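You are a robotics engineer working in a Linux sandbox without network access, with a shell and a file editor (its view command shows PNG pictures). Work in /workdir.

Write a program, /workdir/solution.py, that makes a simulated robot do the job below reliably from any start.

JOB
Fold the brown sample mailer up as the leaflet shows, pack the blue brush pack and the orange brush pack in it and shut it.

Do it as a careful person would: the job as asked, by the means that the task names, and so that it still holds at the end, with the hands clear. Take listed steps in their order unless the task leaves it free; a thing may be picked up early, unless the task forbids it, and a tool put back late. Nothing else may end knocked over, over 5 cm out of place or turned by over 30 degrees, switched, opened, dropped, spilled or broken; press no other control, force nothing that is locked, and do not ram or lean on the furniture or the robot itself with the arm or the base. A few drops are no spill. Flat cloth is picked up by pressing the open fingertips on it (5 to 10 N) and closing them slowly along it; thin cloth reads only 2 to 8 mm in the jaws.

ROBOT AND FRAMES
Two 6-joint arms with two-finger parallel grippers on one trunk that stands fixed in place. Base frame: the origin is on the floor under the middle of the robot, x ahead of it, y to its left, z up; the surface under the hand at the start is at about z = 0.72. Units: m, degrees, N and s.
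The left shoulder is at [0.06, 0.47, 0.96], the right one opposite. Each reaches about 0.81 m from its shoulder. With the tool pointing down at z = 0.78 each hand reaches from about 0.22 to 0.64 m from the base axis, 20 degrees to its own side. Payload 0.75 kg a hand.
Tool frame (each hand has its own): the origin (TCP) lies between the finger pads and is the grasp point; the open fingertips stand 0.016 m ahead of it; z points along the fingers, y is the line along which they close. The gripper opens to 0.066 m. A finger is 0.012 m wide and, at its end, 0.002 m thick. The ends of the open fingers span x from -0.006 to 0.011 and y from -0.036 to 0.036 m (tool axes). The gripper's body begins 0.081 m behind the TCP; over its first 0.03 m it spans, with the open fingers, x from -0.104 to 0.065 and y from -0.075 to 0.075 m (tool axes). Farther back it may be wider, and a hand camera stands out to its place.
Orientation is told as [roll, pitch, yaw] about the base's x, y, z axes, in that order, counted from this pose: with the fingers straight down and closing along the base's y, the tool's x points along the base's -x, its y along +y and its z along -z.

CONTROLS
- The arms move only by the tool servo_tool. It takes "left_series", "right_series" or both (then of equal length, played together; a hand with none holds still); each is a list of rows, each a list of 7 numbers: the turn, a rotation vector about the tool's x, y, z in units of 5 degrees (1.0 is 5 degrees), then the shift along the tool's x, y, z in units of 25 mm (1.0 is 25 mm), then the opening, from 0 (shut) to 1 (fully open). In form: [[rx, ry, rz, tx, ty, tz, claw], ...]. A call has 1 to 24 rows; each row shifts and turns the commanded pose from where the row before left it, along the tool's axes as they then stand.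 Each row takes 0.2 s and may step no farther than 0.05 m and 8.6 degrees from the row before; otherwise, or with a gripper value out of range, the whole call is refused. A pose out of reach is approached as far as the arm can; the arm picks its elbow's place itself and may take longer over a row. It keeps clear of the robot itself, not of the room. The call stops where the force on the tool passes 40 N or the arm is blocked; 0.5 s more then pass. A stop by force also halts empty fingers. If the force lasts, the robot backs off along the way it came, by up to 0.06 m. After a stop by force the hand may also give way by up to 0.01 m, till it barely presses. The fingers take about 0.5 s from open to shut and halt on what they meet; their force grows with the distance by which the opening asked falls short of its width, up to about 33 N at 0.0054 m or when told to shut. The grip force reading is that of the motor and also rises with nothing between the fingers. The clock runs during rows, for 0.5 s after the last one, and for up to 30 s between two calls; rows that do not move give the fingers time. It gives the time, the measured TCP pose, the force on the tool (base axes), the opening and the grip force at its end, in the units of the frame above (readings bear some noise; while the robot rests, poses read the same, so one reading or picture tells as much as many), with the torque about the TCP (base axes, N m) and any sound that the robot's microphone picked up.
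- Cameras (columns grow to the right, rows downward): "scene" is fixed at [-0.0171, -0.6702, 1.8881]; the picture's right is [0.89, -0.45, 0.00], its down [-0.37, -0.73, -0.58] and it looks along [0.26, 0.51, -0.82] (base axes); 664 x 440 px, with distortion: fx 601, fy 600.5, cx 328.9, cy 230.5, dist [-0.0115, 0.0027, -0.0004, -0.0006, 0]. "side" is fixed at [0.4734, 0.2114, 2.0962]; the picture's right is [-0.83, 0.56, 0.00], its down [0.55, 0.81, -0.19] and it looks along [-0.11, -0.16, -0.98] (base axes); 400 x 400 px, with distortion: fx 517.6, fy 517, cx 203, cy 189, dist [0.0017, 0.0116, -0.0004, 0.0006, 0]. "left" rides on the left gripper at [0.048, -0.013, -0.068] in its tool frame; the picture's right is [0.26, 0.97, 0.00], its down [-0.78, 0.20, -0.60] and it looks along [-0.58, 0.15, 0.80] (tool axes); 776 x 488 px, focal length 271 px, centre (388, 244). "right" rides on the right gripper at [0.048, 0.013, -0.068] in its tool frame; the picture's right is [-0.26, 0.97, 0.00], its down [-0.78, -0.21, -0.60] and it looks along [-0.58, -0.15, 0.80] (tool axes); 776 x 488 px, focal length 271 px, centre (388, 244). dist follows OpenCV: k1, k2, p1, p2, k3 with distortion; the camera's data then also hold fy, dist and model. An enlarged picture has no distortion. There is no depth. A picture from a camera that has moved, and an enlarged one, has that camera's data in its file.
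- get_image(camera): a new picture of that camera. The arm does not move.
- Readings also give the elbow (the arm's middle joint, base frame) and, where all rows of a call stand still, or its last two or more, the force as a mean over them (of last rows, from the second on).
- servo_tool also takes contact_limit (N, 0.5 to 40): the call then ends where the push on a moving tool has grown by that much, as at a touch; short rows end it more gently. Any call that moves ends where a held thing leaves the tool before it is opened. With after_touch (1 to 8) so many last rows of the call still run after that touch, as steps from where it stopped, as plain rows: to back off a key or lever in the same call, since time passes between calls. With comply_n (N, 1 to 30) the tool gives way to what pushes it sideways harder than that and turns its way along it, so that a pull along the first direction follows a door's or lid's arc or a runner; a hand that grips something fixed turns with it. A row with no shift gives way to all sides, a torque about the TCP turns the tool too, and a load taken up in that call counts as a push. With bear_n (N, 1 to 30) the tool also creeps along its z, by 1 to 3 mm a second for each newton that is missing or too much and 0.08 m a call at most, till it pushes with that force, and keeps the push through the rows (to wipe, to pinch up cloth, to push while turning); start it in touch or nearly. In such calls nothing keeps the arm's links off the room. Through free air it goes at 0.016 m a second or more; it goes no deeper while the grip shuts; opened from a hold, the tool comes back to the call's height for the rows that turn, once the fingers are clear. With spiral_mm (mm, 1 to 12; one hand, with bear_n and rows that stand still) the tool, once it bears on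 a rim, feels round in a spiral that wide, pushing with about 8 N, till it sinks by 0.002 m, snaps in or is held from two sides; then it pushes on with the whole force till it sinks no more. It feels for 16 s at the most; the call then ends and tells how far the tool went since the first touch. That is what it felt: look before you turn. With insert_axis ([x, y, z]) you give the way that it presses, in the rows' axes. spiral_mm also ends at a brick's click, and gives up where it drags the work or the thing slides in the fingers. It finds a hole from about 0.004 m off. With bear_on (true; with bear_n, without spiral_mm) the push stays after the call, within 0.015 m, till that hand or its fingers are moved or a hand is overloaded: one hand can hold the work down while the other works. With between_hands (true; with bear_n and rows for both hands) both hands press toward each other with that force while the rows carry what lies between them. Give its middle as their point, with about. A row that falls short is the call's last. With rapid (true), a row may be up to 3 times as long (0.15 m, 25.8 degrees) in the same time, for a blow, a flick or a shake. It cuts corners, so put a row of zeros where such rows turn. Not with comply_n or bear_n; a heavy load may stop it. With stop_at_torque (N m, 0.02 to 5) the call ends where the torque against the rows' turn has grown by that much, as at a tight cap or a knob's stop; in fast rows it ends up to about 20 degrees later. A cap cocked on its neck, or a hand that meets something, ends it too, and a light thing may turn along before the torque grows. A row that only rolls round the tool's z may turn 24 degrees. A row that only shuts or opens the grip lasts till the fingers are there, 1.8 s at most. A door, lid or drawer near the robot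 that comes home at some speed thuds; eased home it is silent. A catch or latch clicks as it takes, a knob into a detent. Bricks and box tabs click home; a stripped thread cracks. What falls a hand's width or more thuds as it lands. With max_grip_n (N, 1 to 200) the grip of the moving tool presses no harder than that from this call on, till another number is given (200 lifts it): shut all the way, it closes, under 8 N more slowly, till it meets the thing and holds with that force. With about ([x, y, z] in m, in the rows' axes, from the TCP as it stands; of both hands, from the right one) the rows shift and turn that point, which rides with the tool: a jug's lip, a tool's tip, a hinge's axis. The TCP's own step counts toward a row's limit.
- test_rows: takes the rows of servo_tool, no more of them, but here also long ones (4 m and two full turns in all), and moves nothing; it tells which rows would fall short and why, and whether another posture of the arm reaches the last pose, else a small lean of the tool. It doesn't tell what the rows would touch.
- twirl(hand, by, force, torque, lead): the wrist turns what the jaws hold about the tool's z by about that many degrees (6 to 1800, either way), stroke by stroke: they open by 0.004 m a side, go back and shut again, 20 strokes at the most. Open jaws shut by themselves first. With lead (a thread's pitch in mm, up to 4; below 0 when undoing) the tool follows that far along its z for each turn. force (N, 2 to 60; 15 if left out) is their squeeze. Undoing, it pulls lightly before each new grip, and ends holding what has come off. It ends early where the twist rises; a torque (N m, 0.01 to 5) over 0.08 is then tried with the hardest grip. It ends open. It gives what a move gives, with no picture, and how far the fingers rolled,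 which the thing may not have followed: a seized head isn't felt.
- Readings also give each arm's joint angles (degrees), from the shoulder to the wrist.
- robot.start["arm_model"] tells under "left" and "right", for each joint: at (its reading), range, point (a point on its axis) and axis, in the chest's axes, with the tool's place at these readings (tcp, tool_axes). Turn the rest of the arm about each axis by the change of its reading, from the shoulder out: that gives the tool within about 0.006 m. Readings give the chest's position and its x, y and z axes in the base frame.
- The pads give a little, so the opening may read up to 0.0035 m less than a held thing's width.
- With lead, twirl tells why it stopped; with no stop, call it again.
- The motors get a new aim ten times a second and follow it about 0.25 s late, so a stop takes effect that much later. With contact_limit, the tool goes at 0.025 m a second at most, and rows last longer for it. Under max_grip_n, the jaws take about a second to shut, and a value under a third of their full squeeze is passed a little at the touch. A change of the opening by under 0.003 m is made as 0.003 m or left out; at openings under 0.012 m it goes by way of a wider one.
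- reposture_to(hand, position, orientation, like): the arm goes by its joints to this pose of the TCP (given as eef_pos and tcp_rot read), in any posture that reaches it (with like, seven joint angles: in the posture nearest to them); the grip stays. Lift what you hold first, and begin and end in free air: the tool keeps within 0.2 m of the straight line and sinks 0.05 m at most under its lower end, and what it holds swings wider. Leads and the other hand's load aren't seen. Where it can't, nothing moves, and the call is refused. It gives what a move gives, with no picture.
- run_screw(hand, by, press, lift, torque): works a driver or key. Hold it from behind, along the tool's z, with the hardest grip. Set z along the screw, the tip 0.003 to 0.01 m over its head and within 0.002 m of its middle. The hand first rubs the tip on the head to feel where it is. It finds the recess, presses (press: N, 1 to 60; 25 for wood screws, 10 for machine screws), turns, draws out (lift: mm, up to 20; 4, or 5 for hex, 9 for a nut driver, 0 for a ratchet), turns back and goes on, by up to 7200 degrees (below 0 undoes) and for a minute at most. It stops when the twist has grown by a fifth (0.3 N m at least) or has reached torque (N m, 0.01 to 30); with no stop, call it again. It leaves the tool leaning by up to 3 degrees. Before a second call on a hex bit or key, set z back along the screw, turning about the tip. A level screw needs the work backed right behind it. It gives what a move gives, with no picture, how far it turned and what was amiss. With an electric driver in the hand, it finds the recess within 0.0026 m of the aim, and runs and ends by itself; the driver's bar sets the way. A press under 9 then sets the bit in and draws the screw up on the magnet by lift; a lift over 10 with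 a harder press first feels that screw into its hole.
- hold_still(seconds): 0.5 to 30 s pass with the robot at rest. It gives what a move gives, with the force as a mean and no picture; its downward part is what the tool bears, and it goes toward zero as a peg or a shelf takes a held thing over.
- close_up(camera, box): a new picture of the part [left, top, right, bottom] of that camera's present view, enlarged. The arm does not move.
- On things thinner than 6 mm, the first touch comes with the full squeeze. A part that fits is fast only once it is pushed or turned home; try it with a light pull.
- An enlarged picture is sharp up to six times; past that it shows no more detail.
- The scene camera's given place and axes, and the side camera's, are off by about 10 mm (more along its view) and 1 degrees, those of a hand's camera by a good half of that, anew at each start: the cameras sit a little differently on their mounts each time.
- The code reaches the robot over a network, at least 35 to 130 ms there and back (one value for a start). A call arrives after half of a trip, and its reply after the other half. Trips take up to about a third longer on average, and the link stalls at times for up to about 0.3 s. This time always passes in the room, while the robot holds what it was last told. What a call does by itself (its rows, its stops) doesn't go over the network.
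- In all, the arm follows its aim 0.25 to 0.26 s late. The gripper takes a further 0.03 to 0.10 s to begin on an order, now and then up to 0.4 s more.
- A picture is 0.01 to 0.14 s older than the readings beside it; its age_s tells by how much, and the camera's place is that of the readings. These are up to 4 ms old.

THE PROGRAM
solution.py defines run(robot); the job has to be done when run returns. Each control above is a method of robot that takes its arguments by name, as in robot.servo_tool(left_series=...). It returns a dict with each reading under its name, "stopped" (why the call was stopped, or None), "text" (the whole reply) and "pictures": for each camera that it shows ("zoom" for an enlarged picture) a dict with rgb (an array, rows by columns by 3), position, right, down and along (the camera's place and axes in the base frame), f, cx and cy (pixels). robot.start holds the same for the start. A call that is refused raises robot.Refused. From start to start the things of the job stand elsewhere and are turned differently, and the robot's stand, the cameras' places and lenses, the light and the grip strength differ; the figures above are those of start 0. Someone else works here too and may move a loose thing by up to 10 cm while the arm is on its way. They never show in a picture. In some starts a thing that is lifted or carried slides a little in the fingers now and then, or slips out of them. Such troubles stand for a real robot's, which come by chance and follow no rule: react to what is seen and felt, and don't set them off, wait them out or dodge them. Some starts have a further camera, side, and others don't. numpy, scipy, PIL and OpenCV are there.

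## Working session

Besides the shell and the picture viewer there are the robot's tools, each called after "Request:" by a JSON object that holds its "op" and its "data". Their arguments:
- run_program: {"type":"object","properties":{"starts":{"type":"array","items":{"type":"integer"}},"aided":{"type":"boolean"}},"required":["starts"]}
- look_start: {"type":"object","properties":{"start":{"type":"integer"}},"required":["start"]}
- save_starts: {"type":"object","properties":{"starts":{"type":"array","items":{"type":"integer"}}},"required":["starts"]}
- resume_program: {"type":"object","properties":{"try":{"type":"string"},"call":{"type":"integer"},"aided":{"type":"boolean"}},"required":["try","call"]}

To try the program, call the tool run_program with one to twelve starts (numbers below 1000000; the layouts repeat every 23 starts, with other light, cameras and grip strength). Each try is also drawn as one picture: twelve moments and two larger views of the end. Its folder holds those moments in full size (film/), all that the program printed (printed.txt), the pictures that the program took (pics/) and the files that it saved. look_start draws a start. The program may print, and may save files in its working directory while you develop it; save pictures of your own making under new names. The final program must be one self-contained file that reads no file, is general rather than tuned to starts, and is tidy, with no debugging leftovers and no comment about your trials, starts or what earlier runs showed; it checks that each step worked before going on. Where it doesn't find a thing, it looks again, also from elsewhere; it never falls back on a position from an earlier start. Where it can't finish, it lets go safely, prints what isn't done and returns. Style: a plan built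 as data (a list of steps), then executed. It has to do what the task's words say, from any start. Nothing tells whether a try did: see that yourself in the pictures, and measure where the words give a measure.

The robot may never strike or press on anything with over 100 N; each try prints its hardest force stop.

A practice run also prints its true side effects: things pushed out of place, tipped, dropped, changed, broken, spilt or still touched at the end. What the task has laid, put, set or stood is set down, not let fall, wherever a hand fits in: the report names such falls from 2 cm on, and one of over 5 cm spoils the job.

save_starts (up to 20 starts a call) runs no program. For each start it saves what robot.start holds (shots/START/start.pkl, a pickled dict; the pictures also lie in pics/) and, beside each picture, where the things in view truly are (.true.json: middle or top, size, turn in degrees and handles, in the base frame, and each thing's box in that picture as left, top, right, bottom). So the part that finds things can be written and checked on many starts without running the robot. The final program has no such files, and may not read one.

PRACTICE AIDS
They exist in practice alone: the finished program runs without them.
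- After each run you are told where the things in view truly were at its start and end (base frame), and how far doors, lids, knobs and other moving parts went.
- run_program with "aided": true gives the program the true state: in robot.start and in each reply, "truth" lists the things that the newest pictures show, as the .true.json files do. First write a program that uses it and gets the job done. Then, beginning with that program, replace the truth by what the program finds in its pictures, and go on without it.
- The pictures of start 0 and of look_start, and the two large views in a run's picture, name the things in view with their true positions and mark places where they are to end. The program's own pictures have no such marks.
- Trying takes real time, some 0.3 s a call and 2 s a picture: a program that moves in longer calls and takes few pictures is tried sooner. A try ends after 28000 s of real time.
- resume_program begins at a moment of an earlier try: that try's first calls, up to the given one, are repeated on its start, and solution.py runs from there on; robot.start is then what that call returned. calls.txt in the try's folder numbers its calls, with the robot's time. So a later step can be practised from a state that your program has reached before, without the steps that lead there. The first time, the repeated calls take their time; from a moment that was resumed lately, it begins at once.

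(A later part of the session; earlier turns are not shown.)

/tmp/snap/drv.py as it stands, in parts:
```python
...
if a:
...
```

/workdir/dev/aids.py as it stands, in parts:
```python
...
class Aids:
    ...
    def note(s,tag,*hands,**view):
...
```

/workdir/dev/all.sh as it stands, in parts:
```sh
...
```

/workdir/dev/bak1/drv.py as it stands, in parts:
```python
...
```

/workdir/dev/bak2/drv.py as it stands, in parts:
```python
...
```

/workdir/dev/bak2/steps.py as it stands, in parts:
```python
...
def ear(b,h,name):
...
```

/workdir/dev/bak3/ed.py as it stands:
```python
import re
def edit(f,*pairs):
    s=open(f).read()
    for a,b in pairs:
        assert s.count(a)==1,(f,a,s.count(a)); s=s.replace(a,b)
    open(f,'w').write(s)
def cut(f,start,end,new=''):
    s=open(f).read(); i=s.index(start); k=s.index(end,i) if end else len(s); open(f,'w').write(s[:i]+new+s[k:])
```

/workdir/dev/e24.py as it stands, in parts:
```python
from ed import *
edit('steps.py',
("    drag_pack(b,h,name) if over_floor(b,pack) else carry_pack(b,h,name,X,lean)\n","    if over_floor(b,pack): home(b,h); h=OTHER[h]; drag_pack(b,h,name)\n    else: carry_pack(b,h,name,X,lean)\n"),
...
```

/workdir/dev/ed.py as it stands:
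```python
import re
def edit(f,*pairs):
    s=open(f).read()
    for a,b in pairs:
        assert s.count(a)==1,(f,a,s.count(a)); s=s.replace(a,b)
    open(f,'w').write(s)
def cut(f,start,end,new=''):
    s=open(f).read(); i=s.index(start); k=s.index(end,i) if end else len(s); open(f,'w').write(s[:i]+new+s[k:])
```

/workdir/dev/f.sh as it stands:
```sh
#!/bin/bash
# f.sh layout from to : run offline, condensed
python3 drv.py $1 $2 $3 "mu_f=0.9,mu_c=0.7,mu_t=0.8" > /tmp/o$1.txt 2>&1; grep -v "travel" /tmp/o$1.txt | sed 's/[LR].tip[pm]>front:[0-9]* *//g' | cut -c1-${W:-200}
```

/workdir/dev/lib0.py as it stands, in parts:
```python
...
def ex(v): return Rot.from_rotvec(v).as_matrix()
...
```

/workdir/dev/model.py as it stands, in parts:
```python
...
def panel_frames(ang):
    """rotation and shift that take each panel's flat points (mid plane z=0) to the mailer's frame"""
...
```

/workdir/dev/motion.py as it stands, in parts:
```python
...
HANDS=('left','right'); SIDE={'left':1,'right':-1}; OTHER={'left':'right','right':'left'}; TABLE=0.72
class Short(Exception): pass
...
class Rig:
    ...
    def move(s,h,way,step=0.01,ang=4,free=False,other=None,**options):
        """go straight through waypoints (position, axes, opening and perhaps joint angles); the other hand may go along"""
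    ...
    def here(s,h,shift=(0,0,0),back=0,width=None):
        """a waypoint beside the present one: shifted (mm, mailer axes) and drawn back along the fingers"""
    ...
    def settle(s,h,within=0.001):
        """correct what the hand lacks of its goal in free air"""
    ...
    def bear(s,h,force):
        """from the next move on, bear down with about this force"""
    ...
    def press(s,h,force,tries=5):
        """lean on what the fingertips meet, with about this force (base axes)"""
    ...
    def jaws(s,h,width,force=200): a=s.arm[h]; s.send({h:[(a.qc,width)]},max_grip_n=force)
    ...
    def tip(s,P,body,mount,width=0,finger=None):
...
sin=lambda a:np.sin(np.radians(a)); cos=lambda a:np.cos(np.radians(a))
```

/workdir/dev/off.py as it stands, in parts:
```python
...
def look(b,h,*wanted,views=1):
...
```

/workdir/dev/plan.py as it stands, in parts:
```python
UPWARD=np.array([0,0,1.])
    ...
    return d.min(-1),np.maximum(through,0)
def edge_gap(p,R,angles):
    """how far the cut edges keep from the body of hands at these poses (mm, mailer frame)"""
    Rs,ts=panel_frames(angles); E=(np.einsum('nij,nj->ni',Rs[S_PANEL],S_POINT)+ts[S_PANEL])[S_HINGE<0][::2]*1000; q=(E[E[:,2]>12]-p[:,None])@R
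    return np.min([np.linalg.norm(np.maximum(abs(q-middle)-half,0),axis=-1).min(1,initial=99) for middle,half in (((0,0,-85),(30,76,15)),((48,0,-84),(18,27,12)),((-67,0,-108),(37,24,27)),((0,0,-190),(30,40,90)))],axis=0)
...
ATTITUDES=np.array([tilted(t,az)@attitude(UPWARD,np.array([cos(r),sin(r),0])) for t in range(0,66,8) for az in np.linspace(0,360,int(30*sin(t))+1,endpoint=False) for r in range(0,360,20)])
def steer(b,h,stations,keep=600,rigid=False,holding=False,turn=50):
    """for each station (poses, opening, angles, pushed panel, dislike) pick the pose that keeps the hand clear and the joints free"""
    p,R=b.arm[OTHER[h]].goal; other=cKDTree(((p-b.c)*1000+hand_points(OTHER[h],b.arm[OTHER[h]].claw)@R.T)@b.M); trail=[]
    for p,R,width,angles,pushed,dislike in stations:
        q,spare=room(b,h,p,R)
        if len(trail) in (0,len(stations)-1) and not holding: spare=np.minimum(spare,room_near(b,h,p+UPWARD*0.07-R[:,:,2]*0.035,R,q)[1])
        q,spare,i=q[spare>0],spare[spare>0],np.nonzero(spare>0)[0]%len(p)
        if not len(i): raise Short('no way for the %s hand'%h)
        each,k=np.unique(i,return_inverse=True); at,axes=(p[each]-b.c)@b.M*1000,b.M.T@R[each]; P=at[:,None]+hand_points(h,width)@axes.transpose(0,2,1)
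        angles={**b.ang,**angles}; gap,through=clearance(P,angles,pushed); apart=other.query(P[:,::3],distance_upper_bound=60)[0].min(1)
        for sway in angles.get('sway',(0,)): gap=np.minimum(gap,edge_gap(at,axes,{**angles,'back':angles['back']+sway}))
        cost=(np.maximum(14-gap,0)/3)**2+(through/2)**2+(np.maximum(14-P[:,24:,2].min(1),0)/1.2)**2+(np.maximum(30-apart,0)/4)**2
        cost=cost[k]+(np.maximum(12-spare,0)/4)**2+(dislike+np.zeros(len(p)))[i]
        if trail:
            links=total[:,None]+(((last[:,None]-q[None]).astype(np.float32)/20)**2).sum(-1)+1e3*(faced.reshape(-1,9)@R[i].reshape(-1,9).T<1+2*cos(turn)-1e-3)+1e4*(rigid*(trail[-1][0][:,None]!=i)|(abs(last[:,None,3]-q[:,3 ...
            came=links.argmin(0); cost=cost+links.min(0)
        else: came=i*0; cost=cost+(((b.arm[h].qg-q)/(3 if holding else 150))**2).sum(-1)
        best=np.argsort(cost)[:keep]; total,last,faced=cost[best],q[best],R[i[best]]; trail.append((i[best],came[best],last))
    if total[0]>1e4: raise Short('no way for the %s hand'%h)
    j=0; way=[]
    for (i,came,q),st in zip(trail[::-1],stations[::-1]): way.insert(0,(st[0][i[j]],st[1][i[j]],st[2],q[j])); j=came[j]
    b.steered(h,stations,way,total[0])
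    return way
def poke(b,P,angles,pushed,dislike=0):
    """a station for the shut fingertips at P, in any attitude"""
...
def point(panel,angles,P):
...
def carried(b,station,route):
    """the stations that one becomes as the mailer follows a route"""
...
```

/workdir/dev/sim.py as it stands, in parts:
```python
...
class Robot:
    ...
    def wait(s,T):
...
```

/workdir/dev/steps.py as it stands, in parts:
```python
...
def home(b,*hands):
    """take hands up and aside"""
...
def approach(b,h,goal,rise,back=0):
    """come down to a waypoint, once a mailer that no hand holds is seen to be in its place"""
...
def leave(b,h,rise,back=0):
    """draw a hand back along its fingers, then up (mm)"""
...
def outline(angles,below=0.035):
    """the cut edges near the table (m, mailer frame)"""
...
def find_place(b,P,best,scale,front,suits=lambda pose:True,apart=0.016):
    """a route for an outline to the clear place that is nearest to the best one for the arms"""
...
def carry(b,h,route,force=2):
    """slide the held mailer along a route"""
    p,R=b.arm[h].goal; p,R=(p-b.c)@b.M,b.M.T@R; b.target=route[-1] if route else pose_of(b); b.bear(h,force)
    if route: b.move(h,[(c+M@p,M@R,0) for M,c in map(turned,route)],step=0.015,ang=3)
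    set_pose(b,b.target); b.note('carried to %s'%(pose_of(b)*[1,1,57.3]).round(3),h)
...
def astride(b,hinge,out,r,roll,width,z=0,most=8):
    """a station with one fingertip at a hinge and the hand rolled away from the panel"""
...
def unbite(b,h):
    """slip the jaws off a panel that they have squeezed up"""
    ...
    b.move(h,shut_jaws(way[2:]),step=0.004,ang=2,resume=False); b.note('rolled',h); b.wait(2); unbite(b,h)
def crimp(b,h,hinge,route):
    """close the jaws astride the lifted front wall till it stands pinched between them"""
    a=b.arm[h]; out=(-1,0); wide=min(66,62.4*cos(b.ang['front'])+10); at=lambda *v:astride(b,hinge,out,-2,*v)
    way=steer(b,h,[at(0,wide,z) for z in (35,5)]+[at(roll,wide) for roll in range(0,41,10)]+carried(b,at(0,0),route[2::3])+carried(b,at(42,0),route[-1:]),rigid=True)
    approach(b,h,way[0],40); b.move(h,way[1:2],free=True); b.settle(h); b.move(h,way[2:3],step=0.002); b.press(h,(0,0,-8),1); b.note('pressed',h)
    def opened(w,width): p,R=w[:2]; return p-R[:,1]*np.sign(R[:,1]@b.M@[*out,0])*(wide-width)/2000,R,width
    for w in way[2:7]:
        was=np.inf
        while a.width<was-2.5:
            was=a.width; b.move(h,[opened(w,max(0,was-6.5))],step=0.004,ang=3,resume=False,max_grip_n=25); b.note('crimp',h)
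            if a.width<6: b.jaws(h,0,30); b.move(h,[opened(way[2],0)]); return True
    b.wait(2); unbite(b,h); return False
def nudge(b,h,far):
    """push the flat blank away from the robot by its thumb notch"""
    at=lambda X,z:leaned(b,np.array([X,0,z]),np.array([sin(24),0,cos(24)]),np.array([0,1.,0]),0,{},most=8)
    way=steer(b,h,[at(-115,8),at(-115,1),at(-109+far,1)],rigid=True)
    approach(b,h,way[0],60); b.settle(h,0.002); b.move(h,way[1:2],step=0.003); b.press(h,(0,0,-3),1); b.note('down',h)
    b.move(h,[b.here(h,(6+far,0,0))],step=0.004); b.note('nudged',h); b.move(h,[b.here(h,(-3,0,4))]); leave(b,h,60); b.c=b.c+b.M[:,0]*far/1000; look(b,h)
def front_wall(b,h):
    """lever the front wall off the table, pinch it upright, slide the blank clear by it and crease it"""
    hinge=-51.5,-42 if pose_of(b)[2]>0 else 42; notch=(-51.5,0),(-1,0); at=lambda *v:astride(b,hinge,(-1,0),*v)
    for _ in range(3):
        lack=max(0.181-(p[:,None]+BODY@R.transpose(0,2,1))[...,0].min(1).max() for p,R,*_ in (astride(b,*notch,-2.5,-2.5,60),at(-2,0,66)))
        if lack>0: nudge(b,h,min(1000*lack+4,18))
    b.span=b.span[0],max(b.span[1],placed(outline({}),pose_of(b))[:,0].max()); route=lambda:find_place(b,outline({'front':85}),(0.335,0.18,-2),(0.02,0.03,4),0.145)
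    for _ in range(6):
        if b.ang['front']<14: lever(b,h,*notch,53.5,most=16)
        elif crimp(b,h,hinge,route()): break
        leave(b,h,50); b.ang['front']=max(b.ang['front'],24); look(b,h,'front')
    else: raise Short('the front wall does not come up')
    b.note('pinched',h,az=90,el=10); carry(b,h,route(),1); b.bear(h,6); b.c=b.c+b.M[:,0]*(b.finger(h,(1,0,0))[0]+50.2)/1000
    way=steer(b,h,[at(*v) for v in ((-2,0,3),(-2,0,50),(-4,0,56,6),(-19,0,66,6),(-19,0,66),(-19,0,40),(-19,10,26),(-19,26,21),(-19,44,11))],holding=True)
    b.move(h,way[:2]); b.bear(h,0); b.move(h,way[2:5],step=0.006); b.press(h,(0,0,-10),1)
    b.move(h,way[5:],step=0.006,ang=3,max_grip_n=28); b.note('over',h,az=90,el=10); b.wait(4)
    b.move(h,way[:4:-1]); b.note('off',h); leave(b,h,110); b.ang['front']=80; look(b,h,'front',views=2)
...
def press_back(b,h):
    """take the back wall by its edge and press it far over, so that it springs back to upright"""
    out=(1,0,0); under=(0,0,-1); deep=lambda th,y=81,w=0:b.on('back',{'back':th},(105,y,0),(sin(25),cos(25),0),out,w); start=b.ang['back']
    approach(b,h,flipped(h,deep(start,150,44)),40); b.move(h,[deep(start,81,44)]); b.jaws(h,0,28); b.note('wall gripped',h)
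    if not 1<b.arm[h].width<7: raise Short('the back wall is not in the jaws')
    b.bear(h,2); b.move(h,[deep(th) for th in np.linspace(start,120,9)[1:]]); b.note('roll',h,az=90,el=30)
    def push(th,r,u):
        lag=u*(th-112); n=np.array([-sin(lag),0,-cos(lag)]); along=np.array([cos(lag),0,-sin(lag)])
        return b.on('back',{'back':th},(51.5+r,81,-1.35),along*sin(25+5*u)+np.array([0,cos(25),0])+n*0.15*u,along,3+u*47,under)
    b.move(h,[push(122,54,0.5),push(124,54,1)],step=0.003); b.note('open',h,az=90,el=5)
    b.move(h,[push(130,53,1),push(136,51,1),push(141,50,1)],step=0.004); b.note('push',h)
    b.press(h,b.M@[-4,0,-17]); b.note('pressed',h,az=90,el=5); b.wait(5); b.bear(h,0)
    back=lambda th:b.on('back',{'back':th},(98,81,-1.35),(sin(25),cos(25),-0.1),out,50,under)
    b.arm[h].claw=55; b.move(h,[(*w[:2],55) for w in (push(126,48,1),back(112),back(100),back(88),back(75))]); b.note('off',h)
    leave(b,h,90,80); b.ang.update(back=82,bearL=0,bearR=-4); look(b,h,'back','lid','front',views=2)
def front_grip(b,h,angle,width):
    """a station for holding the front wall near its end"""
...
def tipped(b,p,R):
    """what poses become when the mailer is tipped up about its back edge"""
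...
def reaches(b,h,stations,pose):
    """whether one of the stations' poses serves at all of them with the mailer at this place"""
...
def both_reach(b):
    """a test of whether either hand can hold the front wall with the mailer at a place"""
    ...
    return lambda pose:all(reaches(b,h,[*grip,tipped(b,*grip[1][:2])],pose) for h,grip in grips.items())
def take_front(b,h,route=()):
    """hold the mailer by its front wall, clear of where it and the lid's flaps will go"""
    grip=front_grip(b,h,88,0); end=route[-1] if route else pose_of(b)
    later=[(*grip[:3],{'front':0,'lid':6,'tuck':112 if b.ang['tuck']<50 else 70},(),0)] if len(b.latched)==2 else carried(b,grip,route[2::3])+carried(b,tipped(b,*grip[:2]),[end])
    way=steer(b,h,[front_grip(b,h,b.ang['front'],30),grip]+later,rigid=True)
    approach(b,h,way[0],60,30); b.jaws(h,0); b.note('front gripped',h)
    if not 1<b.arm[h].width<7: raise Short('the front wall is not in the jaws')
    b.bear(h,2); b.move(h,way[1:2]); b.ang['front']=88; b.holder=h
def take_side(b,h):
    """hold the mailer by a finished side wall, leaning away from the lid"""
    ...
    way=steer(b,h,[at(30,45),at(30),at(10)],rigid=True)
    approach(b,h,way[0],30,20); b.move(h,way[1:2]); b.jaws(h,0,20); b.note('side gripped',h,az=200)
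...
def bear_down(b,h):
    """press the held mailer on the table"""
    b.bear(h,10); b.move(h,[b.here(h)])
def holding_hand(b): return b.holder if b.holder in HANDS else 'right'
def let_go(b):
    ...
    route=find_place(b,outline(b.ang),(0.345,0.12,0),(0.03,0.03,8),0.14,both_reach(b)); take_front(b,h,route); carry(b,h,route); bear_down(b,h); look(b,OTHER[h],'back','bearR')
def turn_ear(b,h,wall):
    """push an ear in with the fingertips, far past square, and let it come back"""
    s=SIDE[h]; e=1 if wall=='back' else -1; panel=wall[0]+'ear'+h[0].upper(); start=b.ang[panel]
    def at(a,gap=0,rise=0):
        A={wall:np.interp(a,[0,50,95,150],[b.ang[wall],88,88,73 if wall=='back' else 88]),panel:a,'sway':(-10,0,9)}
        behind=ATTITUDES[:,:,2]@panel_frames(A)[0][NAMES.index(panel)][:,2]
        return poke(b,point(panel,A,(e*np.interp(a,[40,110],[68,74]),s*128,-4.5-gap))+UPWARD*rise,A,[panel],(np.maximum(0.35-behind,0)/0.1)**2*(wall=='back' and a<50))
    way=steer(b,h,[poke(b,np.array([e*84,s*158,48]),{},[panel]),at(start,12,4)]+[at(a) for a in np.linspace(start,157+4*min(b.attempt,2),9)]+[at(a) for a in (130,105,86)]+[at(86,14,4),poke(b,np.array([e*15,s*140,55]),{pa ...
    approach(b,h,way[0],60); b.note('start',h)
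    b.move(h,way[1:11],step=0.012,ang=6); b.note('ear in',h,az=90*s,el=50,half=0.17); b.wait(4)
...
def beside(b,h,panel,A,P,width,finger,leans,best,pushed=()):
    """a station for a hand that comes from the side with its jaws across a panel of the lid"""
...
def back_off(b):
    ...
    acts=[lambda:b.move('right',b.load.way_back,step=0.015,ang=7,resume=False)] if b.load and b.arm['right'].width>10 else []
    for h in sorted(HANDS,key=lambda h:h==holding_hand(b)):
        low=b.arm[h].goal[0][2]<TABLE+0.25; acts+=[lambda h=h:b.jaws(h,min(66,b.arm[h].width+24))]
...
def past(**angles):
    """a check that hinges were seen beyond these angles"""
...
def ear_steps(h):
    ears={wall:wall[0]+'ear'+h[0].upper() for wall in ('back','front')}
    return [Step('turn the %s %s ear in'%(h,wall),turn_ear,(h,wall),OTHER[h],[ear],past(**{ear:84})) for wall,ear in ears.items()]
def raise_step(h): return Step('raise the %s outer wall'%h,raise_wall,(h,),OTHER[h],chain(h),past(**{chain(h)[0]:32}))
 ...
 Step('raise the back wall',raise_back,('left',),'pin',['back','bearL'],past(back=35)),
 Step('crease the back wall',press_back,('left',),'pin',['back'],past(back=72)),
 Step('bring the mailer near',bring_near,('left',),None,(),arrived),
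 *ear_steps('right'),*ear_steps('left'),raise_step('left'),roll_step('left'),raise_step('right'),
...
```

```bash
cd /workdir/dev; python3 - <<'E'
from ed import *
edit('plan.py',("(np.maximum(14-P[:,24:,2].min(1),0)/1.2)**2","(np.maximum(14-heights(b,P[:,24:]).min(1),0)/1.2)**2"),
("def edge_gap(","""def heights(b,P):
    \"\"\"how high points (mm, mailer frame) lie above the table, or above the packs on the tray\"\"\"
    q=(P@b.M.T/1000+b.c-[*b.tray[:2],0])@ex([0,0,b.tray[2]])
    return P[...,2]-24*(abs(q[...,:2])<[0.09,0.1]).all(-1)
def edge_gap("""))
edit('steps.py',("s*128,-4.5-gap))+UPWARD*rise,A,[panel],(np.maximum(0.35-behind,0)/0.1)**2*(wall=='back' and a<50))","s*np.interp(a,[25,70],[132,128]),-4.5-gap))+UPWARD*rise,A,[panel],(np.maximum(0.35-behind,0)/0.12)**2*(wall=='back'))"))
E
cat > ears.sh <<'E'
#!/bin/bash
a=$1; z=$2; shift 2
NOSAVE=1 W=400 ./all.sh $a $z "ear in|ear done|stopped [lr]|   steer" "mu_f=0.9,mu_c=0.7,mu_t=0.8" "$@" | sed -E 's/[LR].tip[pm]>front:[0-9]* *//g; s/ [lr]\[[^]]*\] +w[0-9]+//; s/\|m .* t[0-9]+//; s/(topR|topL|lid|outer.|inner.)=-?[0-2] //g; s/[LR].tip[pm]>.ear.:[0-9] //g' | awk -F: '{if($1!=p){printf "\n%s:",$1; p=$1} sub(/^[0-9]*: */,""); printf " %s;",$0}' | tr -s ' ' | cut -c1-${WW:-330}
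E
chmod +x ears.sh; time ./ears.sh 6 7 0 1 2 3 5 8 10 15 17 18 20 22
```

```text
 steer 68 (48,-63,-111) (48,-78,-148) (48,-110,174) (32,-135,157) (48,-110,160) (48,-110,174); ear in back=62 bearR=151 R.tipm>bearR:3; ear done back=75 bearR=89 R.tipm>bearR:4;
1: steer 110 (48,-94,106) (48,-94,165) (40,-126,-118) (40,-126,-144) (40,-126,-144) (40,-126,-94); stopped r[ 48 -126 25] F[0 0 0] w0 back=97 bearR=25 R.tipm>bearR:19 R.finm>bearR:32; steer 4 (21,106,88); steer 63 (48,-94,179) (48,-94,-167) (40,-126,-118) (32,-135,-164) (40,-126,-144) (40,-126,-94); ear in back=64 lid=5 bearR=15
2: steer 127 (40,-90,53) (48,-94,106) (56,-115,56) (56,-115,56) (56,-115,56) (56,-115,91); ear in back=71 fearR=-5 bearR=152 R.finp>bearR:2 R.cam>fearR:2; ear done back=79 fearR=-1 bearR=90 R.cam>fearR:1 R.tipp>bearR:1;
3: steer 124 (48,-47,89) (48,-110,111) (56,-115,91) (56,-115,56) (56,-115,56) (56,-115,91); ear in back=70 fearR=-4 bearR=152 wingR=1 R.mount>wingR:2 R.finp>bearR:1 R.cam>fearR:1; ear done back=79 fearR=-1 bearR=90 R.cam>fearR:1 R.tipp>bearR:1;
5: steer 118 (48,-63,69) (48,-78,71) (48,-110,174) (32,-135,-164) (40,-126,-144) (40,-144,-92); ear in back=69 lid=5 tuck=-1 bearR=156 wingR=102 R.finp>bearR:0 R.rail>wingR:8 R.finm>bearR:9 L.rail>tuck:5 R.finm>wingR:2 R.cam>wingR:2; ear done back=85 lid=6 bearR=92 wingR=68 R.cam>wingR:3 R.tipm>bearR:2;
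8: steer 121 (40,-72,124) (48,-94,106) (48,-110,-6) (32,-158,-61) (40,-126,-24) (40,-126,-7); ear in back=48 bearR=146 R.tipp>bearR:3; ear done back=73 bearR=87 R.tipp>bearR:2;
10: steer 67 (64,-80,140) (56,-72,94) (56,-115,25) (32,-158,65) (56,-115,56) (56,-115,56); ear in back=65 bearR=152 wingR=1 R.rail>wingR:2; ear done back=72 bearR=90 R.tipp>bearR:1;
15: steer 131 (40,-72,98) (48,-94,77) (48,-110,-6) (32,-158,-61) (40,-126,-24) (40,-126,-7); ear in back=50 bearR=147 R.mount>wingR:4 R.finp>bearR:2; ear done back=74 bearR=87 R.tipp>bearR:2;
17: steer 69 (48,-94,131) (56,-72,94) (56,-115,25) (32,-158,65) (56,-115,56) (56,-115,56); ear in back=65 bearR=152 R.tipm>bearR:4; ear done back=71 bearR=90 R.tipp>bearR:1;
18: steer 115 (48,-63,69) (48,-78,71) (56,-101,24) (24,-166,-61) (40,-126,-24) (48,-110,-6); ear in back=66 bearR=150 R.finp>bearR:1 R.mount>wingR:3 R.tipp>bearR:2; ear done back=75 bearR=89 R.tipp>bearR:3;
20: steer 120 (40,-90,-103) (40,-90,-147) (48,-110,174) (32,-135,157) (48,-110,160) (48,-110,174); ear in back=60 bearR=148 R.finm>bearR:1 R.tipm>bearR:3; ear done back=75 bearR=88 R.tipm>bearR:4;
22: steer 115 (48,-94,106) (48,-94,106) (56,-101,113) (56,-115,56) (56,-115,56) (48,-110,29); ear in back=68 fearR=-5 bearR=149 R.cam>fearR:1; ear done back=78 fearR=-1 bearR=88 R.cam>fearR:1 R.tipp>bearR:1;
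finished: finished;
real	1m1.960s
user	1m54.318s
sys	0m3.763s
```

```bash
cd /workdir/runs; grep -l "has been moved" */log.txt | head; grep -h -o "moved \[[^]]*\]" 05[4-7]*/log.txt | awk '{gsub(/[^-0-9 ]/,""); if ($1*$1+$2*$2>400) print}' | head; ls 057_start47 | head -20; cat 057_start47/printed.txt | tail -12 | cut -c1-250; ls | tail -30 | tr '\n' ' '
```

```text
   6 -78   2
   6 -78   2
 -23  43  37
 25 17 -1
  974  971  779  531  201  201  200
 -33  -5   9
 -33  -5   9
calls.txt
film
film.png
k006.pkl
k008.pkl
k010.pkl
k012.pkl
k014.pkl
k016.pkl
k018.pkl
k020.pkl
k023.pkl
k025.pkl
k027.pkl
k029.pkl
k031.pkl
k033.pkl
k035.pkl
k038.pkl
k041.pkl
046_start12 046_start2 046_start21 047_start12 048_start12 049_start12 050_start12 051_start12 052_start12 053_start12 054_start12 055_start12 056_start23 056_start25 056_start27 056_start29 056_start31 056_start34 056_start40 056_start45 057_start47 057_start49 057_start51 057_start53 057_start55 057_start56 057_start59 057_start60 057_start61 057_start63 
```

```bash
cd /workdir/runs; grep -B8 -A3 -E "moved \[ *6 -78|moved \[-23  43|moved \[25 17" 05[4-7]*/log.txt | grep -v -E "travel|stops so far" | cut -c1-190 | head -50
```

```text
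057_start47/log.txt-   look#345 v1 hit 0.87/125 err [ 0.6  0.4 -1.2] topL 89-7 innerL 91+7 outerR 46-0  
057_start47/log.txt-== 13 draw the mailer near 836.7 345 real 2154
057_start47/log.txt-  ! left hand out of reach, approached as far as the arm can: row 9 (row 9: the arm would meet the other arm; short by 0.008 m and 0.0 degrees)
057_start47/log.txt-   Short Short out of reach [('draw_near', 1009), ('carry', 819), ('move', 244), ('send', 228)]
057_start47/log.txt-stopped l[-46 -23  44] F[-2  4  6] w2 r[ -31 -120  134] F[-1 -3  2] w66 bearR=87 outerR=46 |m [  4 -75] 2 t1 
057_start47/log.txt-  stopped: out of reach
057_start47/log.txt:   look#359 v1 hit 0.96/274 moved [  6 -78   2] err [ 3.7 -2.2 -0.1] topL 88-7 innerL 91+7 OFF 
057_start47/log.txt:   look#361 v2 hit 0.93/442 moved [  6 -78   2] err [ 4.1 -2.  -0.1] topL 88-7 innerL 91+7 OFF 
057_start47/log.txt-== 14 roll the right wall in 869.6 361 real 2232
057_start47/log.txt-   look#363 v1 hit 0.89/198 err [ 3.6 -1.3 -0.1] front 89+0 topL 88-7 innerL 91+7 OFF 
057_start47/log.txt-   steer 5 (12,95,90)
--
057_start56/log.txt-crimp l[-56 -41   3] F[-5  4 13] w3 front=85 |m [-4  1] 0 t0 
057_start56/log.txt-pinched l[-55 -42   3] F[-5  5 13] w2 front=89 |m [-3  1] 0 t0 
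057_start56/log.txt-carried to [ 0.335  0.18  -2.   ] l[-49 -43   5] F[ 3 -3 -1] w2 front=88 back=1 |m [ 3 -2] -1 t1 
057_start56/log.txt-   steer 188 (0,-180,-90) (0,-180,-90) (13,39,-89)
057_start56/log.txt-  ! stopped in row 23 (left hand): the arm was blocked (hand on something outside); the commanded pose is now the measured one
057_start56/log.txt-   Short Short stopped in row 23 (left hand): the arm was blocked (hand on something outside); the commanded pose is now the measured one [('front_wall', 892), ('move', 2
057_start56/log.txt-stopped l[-52 -56  15] F[2 1 1] w33 r[   8 -463  336] F[0 1 0] w66 front=93 back=0 fearL=45 |m [-57  22] 47 t0 
057_start56/log.txt-  stopped: stopped in row 23 (left hand): the arm was blocked (hand on something outside); the commanded pose is now the measured one
057_start56/log.txt:   look#119 v2 hit 0.94/446 moved [-23  43  37] err [ 2.5 -0.7 -0.4] front 54-1 fearL 23-22 OFF 
057_start56/log.txt-   steer 29 (24,0,-0)
057_start56/log.txt-   look#123 v1 hit 0.95/20 BAD err [ 1.8 -0.2 -0.5] fearL 23-22 OFF glance
057_start56/log.txt-down l[-114   -2    3] F[ 4  0 11] w0 front=29 fearL=21 |m [22 -1] 0 t11 
057_start56/log.txt-nudged l[-104    1    3] F[-5  4  6] w0 front=31 |m [39 -1] -1 t0 
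057_start56/log.txt:   look#133 v1 hit 0.84/111 moved [25 17 -1] err [-1.2 -0.6 -0.1] front 40+9 fearL 21-19 OFF 
057_start56/log.txt-   steer 28 (0,-180,-90) (10,0,-90) (40,0,-90) (42,-37,-127)
057_start56/log.txt-   look#136 v1 hit 0.99/80 err [ 0.2  1.9 -0.1] fearL 21-19 OFF glance
057_start56/log.txt-pressed l[-74 -43   3] F[ 1 -2 17] w51 front=40 |m [1 1] 0 t0 
```

```bash
cd /workdir/dev; python3 - <<'E'
from ed import *
cut('steps.py','def crimp(','def nudge(','''def creasing(b,hinge):
    """the stations at which one finger, the other standing on the floor, folds the pinched front wall far over"""
    return [astride(b,hinge,(-1,0),*v) for v in ((-2,0,3),(-2,0,50),(-4,0,56,6),(-19,0,66,6),(-19,0,66),(-19,0,40),(-19,10,26),(-19,26,21),(-19,44,11))]
def crimp(b,h,hinge,route):
    """close the jaws astride the lifted front wall till it stands pinched between them; while it is low, lever it higher first"""
    a=b.arm[h]; out=(-1,0); wide=min(66,62.4*cos(b.ang['front'])+10); at=lambda *v:astride(b,hinge,out,-2,*v)
    later=carried(b,at(0,0),route[2::3])+[s for station in creasing(b,hinge)[2::3] for s in carried(b,station,route[-1:])]
    way=steer(b,h,[at(0,wide,z) for z in (35,5)]+[at(roll,wide) for roll in range(0,45,11)]+later,rigid=True)
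    approach(b,h,way[0],40); b.move(h,way[1:2],free=True); b.settle(h); b.move(h,way[2:3],step=0.002); b.press(h,(0,0,-8),1); b.note('pressed',h)
    def opened(w,width): p,R=w[:2]; return p-R[:,1]*np.sign(R[:,1]@b.M@[*out,0])*(wide-width)/2000,R,width
    if b.ang['front']<34:
        span=wide-11; b.move(h,[opened(way[2],span-3)],step=0.004,resume=False,max_grip_n=14); b.note('bite',h); span=a.width
        b.move(h,[(*opened(w,span)[:2],span-4) for w in way[3:7]],step=0.004,ang=2,resume=False); b.note('rolled',h); b.wait(2)
        b.move(h,[opened(w,wide) for w in way[6:1:-1]],step=0.006,resume=False); b.note('back',h)
    for w in way[2:7]:
        was=np.inf
        while a.width<was-2.5:
            was=a.width; b.move(h,[opened(w,max(0,was-7))],step=0.004,ang=3,resume=False,max_grip_n=20); b.note('crimp',h)
            if a.width<6: b.jaws(h,0,30); b.move(h,[opened(way[2],0)]); return True
    b.wait(2); unbite(b,h); return False
''')
edit('steps.py',("lack=max(0.181-","lack=max(0.185-"),
("route=lambda:find_place(b,outline({'front':85}),(0.335,0.18,-2),(0.02,0.03,4),0.145)","route=lambda:find_place(b,outline({'front':85}),(0.34,0.18,-2),(0.02,0.03,4),0.145,lambda pose:reaches(b,h,creasing(b,hinge)[2::3],pose))"),
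("way=steer(b,h,[at(*v) for v in ((-2,0,3),(-2,0,50),(-4,0,56,6),(-19,0,66,6),(-19,0,66),(-19,0,40),(-19,10,26),(-19,26,21),(-19,44,11))],holding=True)","way=steer(b,h,creasing(b,hinge),holding=True)"),
("; notch=(-51.5,0),(-1,0); at=lambda *v:astride(b,hinge,(-1,0),*v)","; notch=(-51.5,0),(-1,0)"),
("(astride(b,*notch,-2.5,-2.5,60),at(-2,0,66))","(astride(b,*notch,-2.5,-2.5,60),astride(b,hinge,(-1,0),-2,0,66))"),
("    p,R=b.arm[h].goal; p,R=(p-b.c)@b.M,b.M.T@R; b.target","    home(b,OTHER[h]); p,R=b.arm[h].goal; p,R=(p-b.c)@b.M,b.M.T@R; b.target"),
# press_back
("{'back':th},(105,y,0),(sin(25),cos(25),0),out,w); start","{'back':th},(109,y,0),(sin(25),cos(25),0),out,w); start"),
("[push(122,54,0.5),push(124,54,1)]","[push(122,56,0.5),push(124,54,1)]"),
("[push(130,53,1),push(136,51,1),push(141,50,1)]","[push(130,52,1),push(136,50.5,1),push(141,50,1)]"),
("b.M@[-4,0,-17]","b.M@[-4,0,-20]"),
("'pin',['back'],past(back=72))","'pin',['back'],lambda b:b.ang['back']>82-3*b.attempt)"),
)
cut('steps.py','def take_front(','def take_side(','''def take_front(b,h):
    """hold the mailer by its front wall, clear of where it and the lid's flaps will go"""
    grip=front_grip(b,h,88,0)
    later=(*grip[:3],{'front':0,'lid':6,'tuck':112 if b.ang['tuck']<50 else 70},(),0) if len(b.latched)==2 else (*tipped(b,*grip[:2]),0,dict.fromkeys(HINGES,0),(),0)
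    way=steer(b,h,[front_grip(b,h,b.ang['front'],30),grip,later],rigid=True)
    approach(b,h,way[0],60,30); b.jaws(h,0); b.note('front gripped',h)
    if not 1<b.arm[h].width<7: raise Short('the front wall is not in the jaws')
    b.bear(h,2); b.move(h,way[1:2]); b.ang['front']=88
def take_back(b,h):
    """hold the mailer by the side edge of its back wall"""
    def at(a,Y,width): A={'back':a}; return beside(b,h,'back',A,point('back',A,(105,SIDE[h]*Y,0)),width,None,range(17,42,8),25)
    way=steer(b,h,[at(b.ang['back'],150,44),at(b.ang['back'],81,44),at(80,81,0)]+carried(b,at(80,81,0),near_place(b)[2::3]),rigid=True)
    approach(b,h,way[0],40); b.move(h,way[1:2]); b.jaws(h,0); b.note('back gripped',h)
    if not 1<b.arm[h].width<7: raise Short('the back wall is not in the jaws')
    b.bear(h,2); b.move(h,way[2:3]); b.ang['back']=80
''')
cut('steps.py','def holding_hand(','def turn_ear(','''Hold=namedtuple('Hold','hand take back')
HOLDS={'pin':Hold('right',pin,0),'back':Hold('left',take_back,80),'left':Hold('left',take_front,40),'right':Hold('right',take_front,40),'side':Hold('right',take_side,65)}
def let_go(b):
    """end the hold on the mailer"""
    h,_,back=HOLDS[b.holder]; b.bear(h,0)
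    if back: b.move(h,[b.here(h,width=30)])
    leave(b,h,85,back)
    if b.holder in HANDS and not b.latched: b.ang['front']=84
    home(b,h); b.holder=None
def hold_by(b,holder):
    """change over to this way of holding the mailer: pinned flat, by a wall, or not at all"""
    if b.holder and (b.holder!=holder or holder!='pin' and b.arm[HOLDS[holder].hand].width<0.8): let_go(b)
    if b.holder==holder: return
    h,take,_=HOLDS[holder]; home(b,OTHER[h])
    if holder in ('pin','back'): take(b,h); b.holder=holder; return
    look(b,h,'front'); take(b,h); b.holder=holder; bear_down(b,h); look(b,OTHER[h],'back')
def near_place(b): return find_place(b,outline(b.ang),(0.345,0.12,0),(0.03,0.03,8),0.14,both_reach(b))
def bring_near(b,h):
    """carry the mailer to where both hands reach its ears"""
    carry(b,h,near_place(b)); bear_down(b,h); look(b,OTHER[h],'back','bearR')
''')
cut('steps.py','def turn_ear(','    way=steer(b,h,[poke(b,np.array([e*84','''def turn_ear(b,h,wall):
    """push an ear in with the fingertips, far past square, and let it come back; where its wall is loose, push it low down"""
    s=SIDE[h]; e=1 if wall=='back' else -1; panel=wall[0]+'ear'+h[0].upper(); start=b.ang[panel]; loose=wall=='back' and b.holder!='back'
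    def at(a,gap=0,rise=0):
        A={panel:a,wall:np.interp(a,[0,50,95,150],[b.ang[wall],86,86,73]),'sway':(-10,0,9)} if loose else {panel:a}
        behind=ATTITUDES[:,:,2]@panel_frames({**b.ang,**A})[0][NAMES.index(panel)][:,2]
        P=point(panel,{**b.ang,**A},(e*(np.interp(a,[40,110],[68,74]) if loose else 78),s*np.interp(a,[25,70],[130 if loose else 124,128]),-4.5-gap))
        return poke(b,P+UPWARD*rise,A,[panel],(np.maximum(0.35-behind,0)/0.12)**2*loose)
''')
edit('steps.py',("key=lambda h:h==holding_hand(b))","key=lambda h:bool(b.holder) and h==HOLDS[b.holder].hand)"),
("(h,wall),OTHER[h],[ear]","(h,wall),'back' if ear=='bearR' else OTHER[h],[ear]"),
("bring_near,('left',),None,","bring_near,('left',),'back',"))
E
grep -n "holding_hand\|holder" off.py track.py look.py | head; W=220 ./f.sh 0 0 10
```

```text
== 0 find the mailer and the tray t=0 calls=1 real 0
== 1 fold the front wall up t=5 calls=5 real 1
   steer 19 (8,-107,-90) (25,-19,-93)
pressed l[-79   0   2] F[ 0  0 21] w60  |m [0 0] 0 t0 L.tipp>floor:14 L.tipm>table:7
bite l[-79   0   2] F[-1  0 35] w59  |m [-1  0] 0 t0 L.tipm>table:21 L.tipp>floor:19
rolled l[-68   0  23] F[-1  0 19] w50 front=50 |m [0 0] -0 t0 L.tipp>floor:33 
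let go l[-52  -2  56] F[0 0 0] w66 front=28 |m [ 4 -1] 0 t0 L.tipp>floor:3 
   steer 35 (0,-180,-90) (11,0,-90) (44,-0,-90) (0,-180,-120)
pressed l[-82 -42   3] F[0 0 8] w65  |m [0 0] -0 t0 L.tipp>floor:8
bite l[-77 -42   3] F[-2  1 15] w55  |m [0 0] -0 t0 L.tipp>floor:11 L.finm>front:8
rolled l[-68 -42  22] F[0 0 7] w52 front=74 |m [1 0] 0 t0 L.tipp>floor:21 L.finm>front:8 
back l[-82 -41   3] F[ 0 -1  9] w65 front=42 |m [1 0] 0 t0 L.tipp>floor:21 L.finm>front:5 
crimp l[-79 -41   2] F[-1  1  9] w58 front=41 |m [1 0] 0 t0 L.tipp>floor:8 
crimp l[-75 -42   2] F[-1  1 10] w51  |m [1 0] 0 t0 L.tipp>floor:9 
crimp l[-72 -42   2] F[-1  0 12] w44 front=43 |m [1 0] 0 t0 L.tipp>floor:6 L.finm>front:2
crimp l[-68 -42   2] F[-1  0 14] w37 front=52 |m [1 0] 0 t0 L.tipp>floor:13 L.finm>front:2
crimp l[-64 -42   2] F[-1  0 16] w30 front=59 |m [2 0] 0 t0 L.tipp>floor:10 L.finm>front:2
crimp l[-61 -42   2] F[-1  0 18] w24 front=66 |m [2 0] 0 t0 L.tipp>floor:17 L.finm>front:4
crimp l[-57 -42   2] F[-1  0 18] w17 front=72 |m [2 0] 0 t0 L.tipp>floor:13 L.finm>front:2
crimp l[-53 -42   3] F[ 0  0 17] w10 front=79 |m [2 0] 0 t0 L.tipp>floor:24 L.finm>front:2
crimp l[-50 -42   3] F[ 0  0 15] w4 front=86 |m [2 0] 0 t0 L.tipp>floor:20 
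pinched l[-49 -42   3] F[-6  1 11] w3 front=90 |m [2 0] 0 t0 L.tipp>floor:33 
carried to [ 0.34  0.18 -2.  ] l[-49 -42   3] F[-1  0  0] w3  |m [ 3 -1] -0 t0 L.tipp>floor:96 
   steer 11 (0,-180,-90) (0,-180,-90) (10,-0,-90)
over l[-38 -42   8] F[-2  1 11] w11 front=134 |m [2 0] -0 t0 L.tipp>floor:14 L.finm>front:3
off l[-54 -42   3] F[-2  1 11] w40 front=79 |m [ 2 -1] -0 t0 L.tipp>floor:24 L.finm>front:2
== 2 lift a back ear t=83 calls=46 real 15
   steer 5 (3,90,-0) (22,-90,-0)
pressed l[ 80 115   1] F[ 1 -1 19] w55  |m [0 0] 0 t0 R.tipm>innerR:8 R.tipp>innerR:4 L.tipm>back:18 L.tipp>table:2
bite l[ 80 113   1] F[ 0  0 21] w50  |m [0 0] 0 t0 L.tipp>table:11 L.tipm>back:26 L.tipp>bearL:14 R.tipp>innerR:4 R.tipm>innerR:9
rolled l[ 80 107  20] F[ 0  2 18] w46 bearL=48 |m [0 0] 0 t0 L.tipm>back:20 L.tipp>bearL:16 R.tipp>innerR:4 R.tipm>innerR:8 L.tipm>bearL:10
let go l[80 92 54] F[0 0 0] w66 bearL=28 |m [0 0] 0 t0 L.tipm>back:4 L.tipp>bearL:19 L.tipm>bearL:22 R.tipp>innerR:5 R.tipm>innerR:9
== 3 raise the back wall t=115 calls=63 real 20
before l[ 97 136  34] F[0 0 0] w66  |m [0 0] 0 t0 R.tipp>innerR:5 R.tipm>innerR:9
ear gripped l[ 98 101  16] F[1 3 0] w3 bearL=46 |m [1 0] -0 t0 R.tipp>innerR:5 R.tipm>innerR:10 L.tipp>bearL:16 L.tipm>bearL:14
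roll l[ 41 107  45] F[0 1 2] w3 back=104 bearL=0 |m [0 0] 0 t0 L.tipp>bearL:16 L.tipm>bearL:15 R.tipp>innerR:6 R.tipm>innerR:10 L.cam>innerL:3
rest l[ 69 105  43] F[0 0 0] w40 back=48 lid=-1 bearL=14 topR=-1 innerR=1 |m [1 0] -0 t0 L.tipp>bearL:20 L.tipm>bearL:17 L.cam>innerL:3 R.tipp>innerR:7 R.tipm>innerR:12
== 4 crease the back wall t=146 calls=74 real 25
wall gripped l[90 81 44] F[0 0 0] w3 lid=-0 bearL=0 |m [0 0] -0 t0 R.tipp>innerR:6 R.tipm>innerR:11 L.tipp>back:7 L.tipp>wingL:5 L.tipm>wingL:4 L.tipp>bearL:4 L.tipm>bearL:6 L.tipm>back:5 L.tipm>lid:2
roll l[23 81 51] F[0 0 2] w3 back=120 |m [0 0] 0 t0 L.tipp>back:10 L.tipm>back:9 L.tipm>lid:3 L.tipp>wingL:4 L.tipm>wingL:5 L.tipp>bearL:6 L.tipm>bearL:8 R.tipp>innerR:6 R.tipm>innerR:11 L.tipp>lid:3
open l[ 1 85 38] F[1 0 3] w50 back=123 lid=2 bearL=3 |m [0 0] 0 t0 L.tipp>back:10 L.tipm>back:6 L.tipp>lid:0 L.tipp>wingL:1 L.tipm>wingL:2 L.tipp>bearL:4 L.tipm>bearL:6 R.tipp>innerR:6 R.tipm>innerR:11
push l[-8 85 26] F[1 0 4] w50 front=74 back=141 lid=3 fearL=-1 bearL=-0 |m [0 0] -0 t0 L.tipp>back:4 R.tipp>innerR:7 R.tipm>innerR:11 L.finm>fearL:1
pressed l[-9 86 24] F[ 5  0 19] w51 front=71 back=143 bearR=-2 |m [0 0] -0 t0 L.tipp>back:18 R.tipp>innerR:7 R.tipm>innerR:12 L.finm>fearL:0
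off l[41 84 52] F[0 0 0] w55 front=70 back=83 lid=-0 bearL=8 |m [0 0] 0 t0 L.finm>fearL:0 L.tipp>back:18 R.tipp>innerR:7 R.tipm>innerR:11 L.tipp>wingL:0
== 5 bring the mailer near t=180 calls=88 real 31
   steer 739 (73,88,-67) (73,88,-59)
back gripped l[58 81 54] F[0 0 0] w3 bearL=0 |m [0 0] -0 t0 R.tipp>innerR:6 R.tipm>innerR:11 L.finm>bearL:0 L.tipp>back:16 L.tipm>back:15 L.tipp>wingL:5 L.tipm>wingL:4 L.tipp>bearL:9 L.tipm>bearL:11
carried to [0.345 0.12  0.   ] l[62 83 54] F[0 2 2] w3 front=71 back=80 |m [1 1] 0 t0 L.tipp>back:17 L.tipm>back:16 L.tipp>wingL:7 L.tipm>wingL:6 L.tipp>bearL:11 L.tipm>bearL:14
== 6 turn the right back ear in t=196 calls=98 real 33
   steer 13 (56,-86,156) (56,-101,136) (48,-110,146) (40,-126,156) (32,-135,157) (32,-135,157)
start r[  84 -158   48] F[0 0 0] w0  |m [0 0] -0 t0 L.tipp>back:13 L.tipm>back:13 L.tipp>wingL:4 L.tipm>wingL:4 L.tipp>bearL:11 L.tipm>bearL:13
ear in r[ 37 -58  30] F[-1 -2  1] w0 bearR=159 |m [-1  0] -1 t0 L.tipp>back:16 L.tipm>back:24 L.tipp>wingL:3 L.tipm>wingL:4 L.tipp>bearL:11 L.tipm>bearL:12 R.tipp>bearR:3 R.tipm>bearR:5
ear done r[  15 -140  110] F[0 0 0] w0 bearR=94 |m [0 0] -0 t0 L.tipp>back:15 L.tipm>back:21 L.tipp>bearL:11 L.tipm>bearL:12 R.tipm>bearR:2 L.tipm>wingL:2 L.tipp>wingL:2
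== 7 turn the right front ear in t=215 calls=105 real 42
   steer 5 (21,106,88)
front gripped l[-63  53  45] F[-2  1  2] w3 front=83 back=78 bearL=8 |m [-6 -3] -0 t0 
   steer 6 (64,-80,60) (64,-80,60) (64,-80,60) (64,-80,60) (64,-80,60) (64,-80,60)
start r[ -84 -158   48] F[0 0 0] w0 front=88 |m [0 0] -0 t0 
ear in r[-30 -60  27] F[ 1 -3  0] w0 fearR=149 |m [1 1] 1 t0 R.tipm>fearR:2 R.finm>fearR:2 R.tipp>fearR:4
ear done r[ -15 -140  110] F[0 0 0] w0 fearR=88 |m [1 1] 0 t0 R.tipp>fearR:2
== 8 turn the left back ear in t=248 calls=120 real 52
   steer 4 (21,-106,-88)
front gripped r[-59 -55  45] F[0 0 0] w3 front=84 |m [-3  1] -0 t0 
   steer 35 (48,63,129) (48,78,148) (48,125,-170) (32,135,164) (40,126,144) (48,125,-170)
start l[ 84 158  48] F[0 0 0] w0 front=88 |m [0 0] 0 t0 
ear in l[40 60 27] F[-1  2  1] w0 back=64 bearL=150 |m [ 1 -1] -0 t0 L.tipp>bearL:4
ear done l[ 16 140 110] F[0 0 0] w0 back=77 bearL=89 |m [ 1 -1] -0 t0 L.tipp>bearL:3
== 9 turn the left front ear in t=287 calls=138 real 69
   steer 6 (56,72,-94) (64,80,-60) (64,80,-60) (64,80,-60) (64,93,-38) (64,93,-38)
start l[-84 158  48] F[0 0 0] w0  |m [0 0] 0 t0 
ear in l[-31  59  28] F[1 3 0] w0 fearL=150 |m [0 0] -0 t0 L.tipp>fearL:6 L.finp>fearL:5 L.tipm>fearL:2
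ear done l[-15 140 110] F[0 0 0] w0 fearL=89 topR=-0 |m [ 0 -1] 0 t0 L.tipm>fearL:2
```

```bash
cd /workdir/dev; Q=1 NOSAVE=1 W=120 ./f.sh 0 5 6 | head -9; grep -h -m1 "^carried to" /tmp/out/{4,6,7,9,11,12,13,14}.txt | cut -c1-150
```

```text
== 5 bring the mailer near t=180 calls=89 real 0
   steer 739 (73,88,-67) (73,88,-59)
     q [ -10   47  111 -109  -79   29] gap 21 edge 85 through 0 low 21
     q [  1  47 113 -99 -75  29] gap 16 edge 17 through 48 low 21
     q [   1   47  112 -100  -76   32] gap 14 edge 17 through 26 low 21
     q [  6  47 113 -95 -74  32] gap 21 edge 99 through 0 low 21
     q [ 10  47 113 -89 -72  32] gap 21 edge 99 through 0 low 21
back gripped l[58 81 54] F[0 0 0] w3 bearL=0 |m [0 0] -0 t0 R.tipp>innerR:6 R.tipm>innerR:11 L.finm>bearL:0 L.tipp>back:
carried to [0.345 0.12  0.   ] l[62 83 54] F[0 2 2] w3 front=71 back=80 |m [1 1] 0 t0 L.tipp>back:17 L.tipm>back:16 L.ti
carried to [ 0.335  0.18  -2.   ] l[-45 -42   5] F[3 1 4] w3 front=89 |m [ 6 -4] -0 t0 L.tipp>front:19 L.tipm>front:16
carried to [ 0.335  0.18  -2.   ] l[-48  42   3] F[0 0 0] w3  |m [ 3 -1] -0 t0 L.tipp>front:17 L.tipm>front:18
carried to [ 0.335  0.18  -2.   ] l[-49  43   3] F[0 1 1] w3  |m [3 0] 0 t0 L.tipm>floor:62 L.tipp>front:21 L.tipm>front:70
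carried to [ 0.335  0.18  -2.   ] l[-49  43   3] F[0 0 0] w3  |m [3 0] 0 t0 L.tipm>floor:29 L.tipp>front:17 L.tipm>front:28
carried to [ 0.335  0.2   -2.   ] l[-49  41   3] F[-1  0  1] w3  |m [ 2 -1] -0 t0 L.tipm>floor:22 L.tipp>front:18 L.tipm>front:26
carried to [ 0.335  0.18  -2.   ] l[-49 -42   3] F[1 0 1] w3  |m [2 0] 0 t0 L.tipp>floor:23 L.tipp>front:25 L.tipm>front:18
carried to [ 0.335  0.18  -2.   ] l[-49 -42   3] F[-1  0  1] w3  |m [2 0] 0 t0 L.tipp>floor:27 L.tipp>front:23 L.tipm>front:16
carried to [ 0.335  0.18  -2.   ] l[-48 -42   3] F[0 0 0] w3  |m [ 3 -2] -0 t0 L.tipp>front:24 L.tipm>front:27
```

```bash
cd /workdir/dev; python3 - <<'E'
from ed import *
edit('steps.py',("    def at(a,Y,width): A={'back':a}; return beside(b,h,'back',A,point('back',A,(105,SIDE[h]*Y,0)),width,None,range(17,42,8),25)\n",
"    def at(a,Y,width):\n        A={'back':a}; station=beside(b,h,'back',A,point('back',A,(105,SIDE[h]*Y,0)),width,None,range(17,42,8),25)\n        return (*station[:3],{'back':0},(),station[5])\n"))
E
cat t27.py; grep -E "pack down|pack in|fall|steer" ../runs/057_start5[35]/log.txt | tail -8 | cut -c1-200
```

```text
import sys,os,time
sys.argv=['x','0','0','0','mu_f=0.9']
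exec(open('drv.py').read().split("n,a,z=")[0])
for n in range(23):
    r=sim.Robot(n); b=Rig(r)
    try: st,d=pickle.load(open(f'{CK}/{n}_15.pkl','rb'))
    except Exception: print(n,'no ck'); continue
    r.restore(st); b.__dict__.update(d); b.seen=state_of(b); b.upd(r.hold_still(seconds=0.5))
    route=find_place(b,outline(b.ang,0.008),(0.345,0.155,3),(0.02,0.03,6),0.14,both_reach(b),0.008)
    if route: set_pose(b,route[-1])
    a=b.arm['left']; a.qg=np.r_[HOME['left'],0,90,45]; a.goal=fk('left',a.qg); out=[]
    b.steered=lambda h,st,way,cost:out.append('%.0f'%cost)
    for name,X,lean in ((PACKS[0],6,24),(PACKS[1],-11,12)):
        t0=time.time(); pack=true_pack(b,name)
        try:
            way=pack_way(b,'right',pack,X,lean); R=pack.axes.T@way[0][1]; p=pack.axes.T@(way[0][0]+way[0][1]@[.004,0,.016]-pack.centre)*1000
            out[-1]+=' side %.0f t %.0f y %.0f'%(np.degrees(np.arcsin(R[2,1])),np.degrees(np.arccos(-R[2,2])),p[1])
        except Short as e: out.append('NOWAY')
        out[-1]='%s %-28s %.1fs'%(pack.centre[:2].round(2),out[-1],time.time()-t0)
    print(n,(pose_of(b)*[1,1,57.3]).round(2),*out)
../runs/057_start55/log.txt:   steer 2 (48,78,52) (48,78,52) (48,78,52)
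../runs/057_start55/log.txt:   steer 16 (54,90,180) (63,90,180) (43,108,-172) (27,152,-174) (21,-164,178) (17,-160,178)
../runs/057_start55/log.txt:   steer 7 (12,96,90)
../runs/057_start55/log.txt:   steer 3 (45,-90,-0) (52,-90,-0) (64,-90,-0) (56,-90,-0)
../runs/057_start55/log.txt:   steer 29 (54,-90,-180) (63,-90,-180) (44,-113,169) (31,-156,173) (21,164,-178) (21,164,-178)
../runs/057_start55/log.txt:   steer 53 (22,-131,49) (25,-153,99) (25,-153,99)
../runs/057_start55/log.txt:pack down r[  8 -38  41] F[-3 -6  1] w37  |m [-2  0] 0 t0 
../runs/057_start55/log.txt:pack in r[ -4 -38 132] F[ 1  0 -2] w47  |m [-2  0] 0 t0 
```

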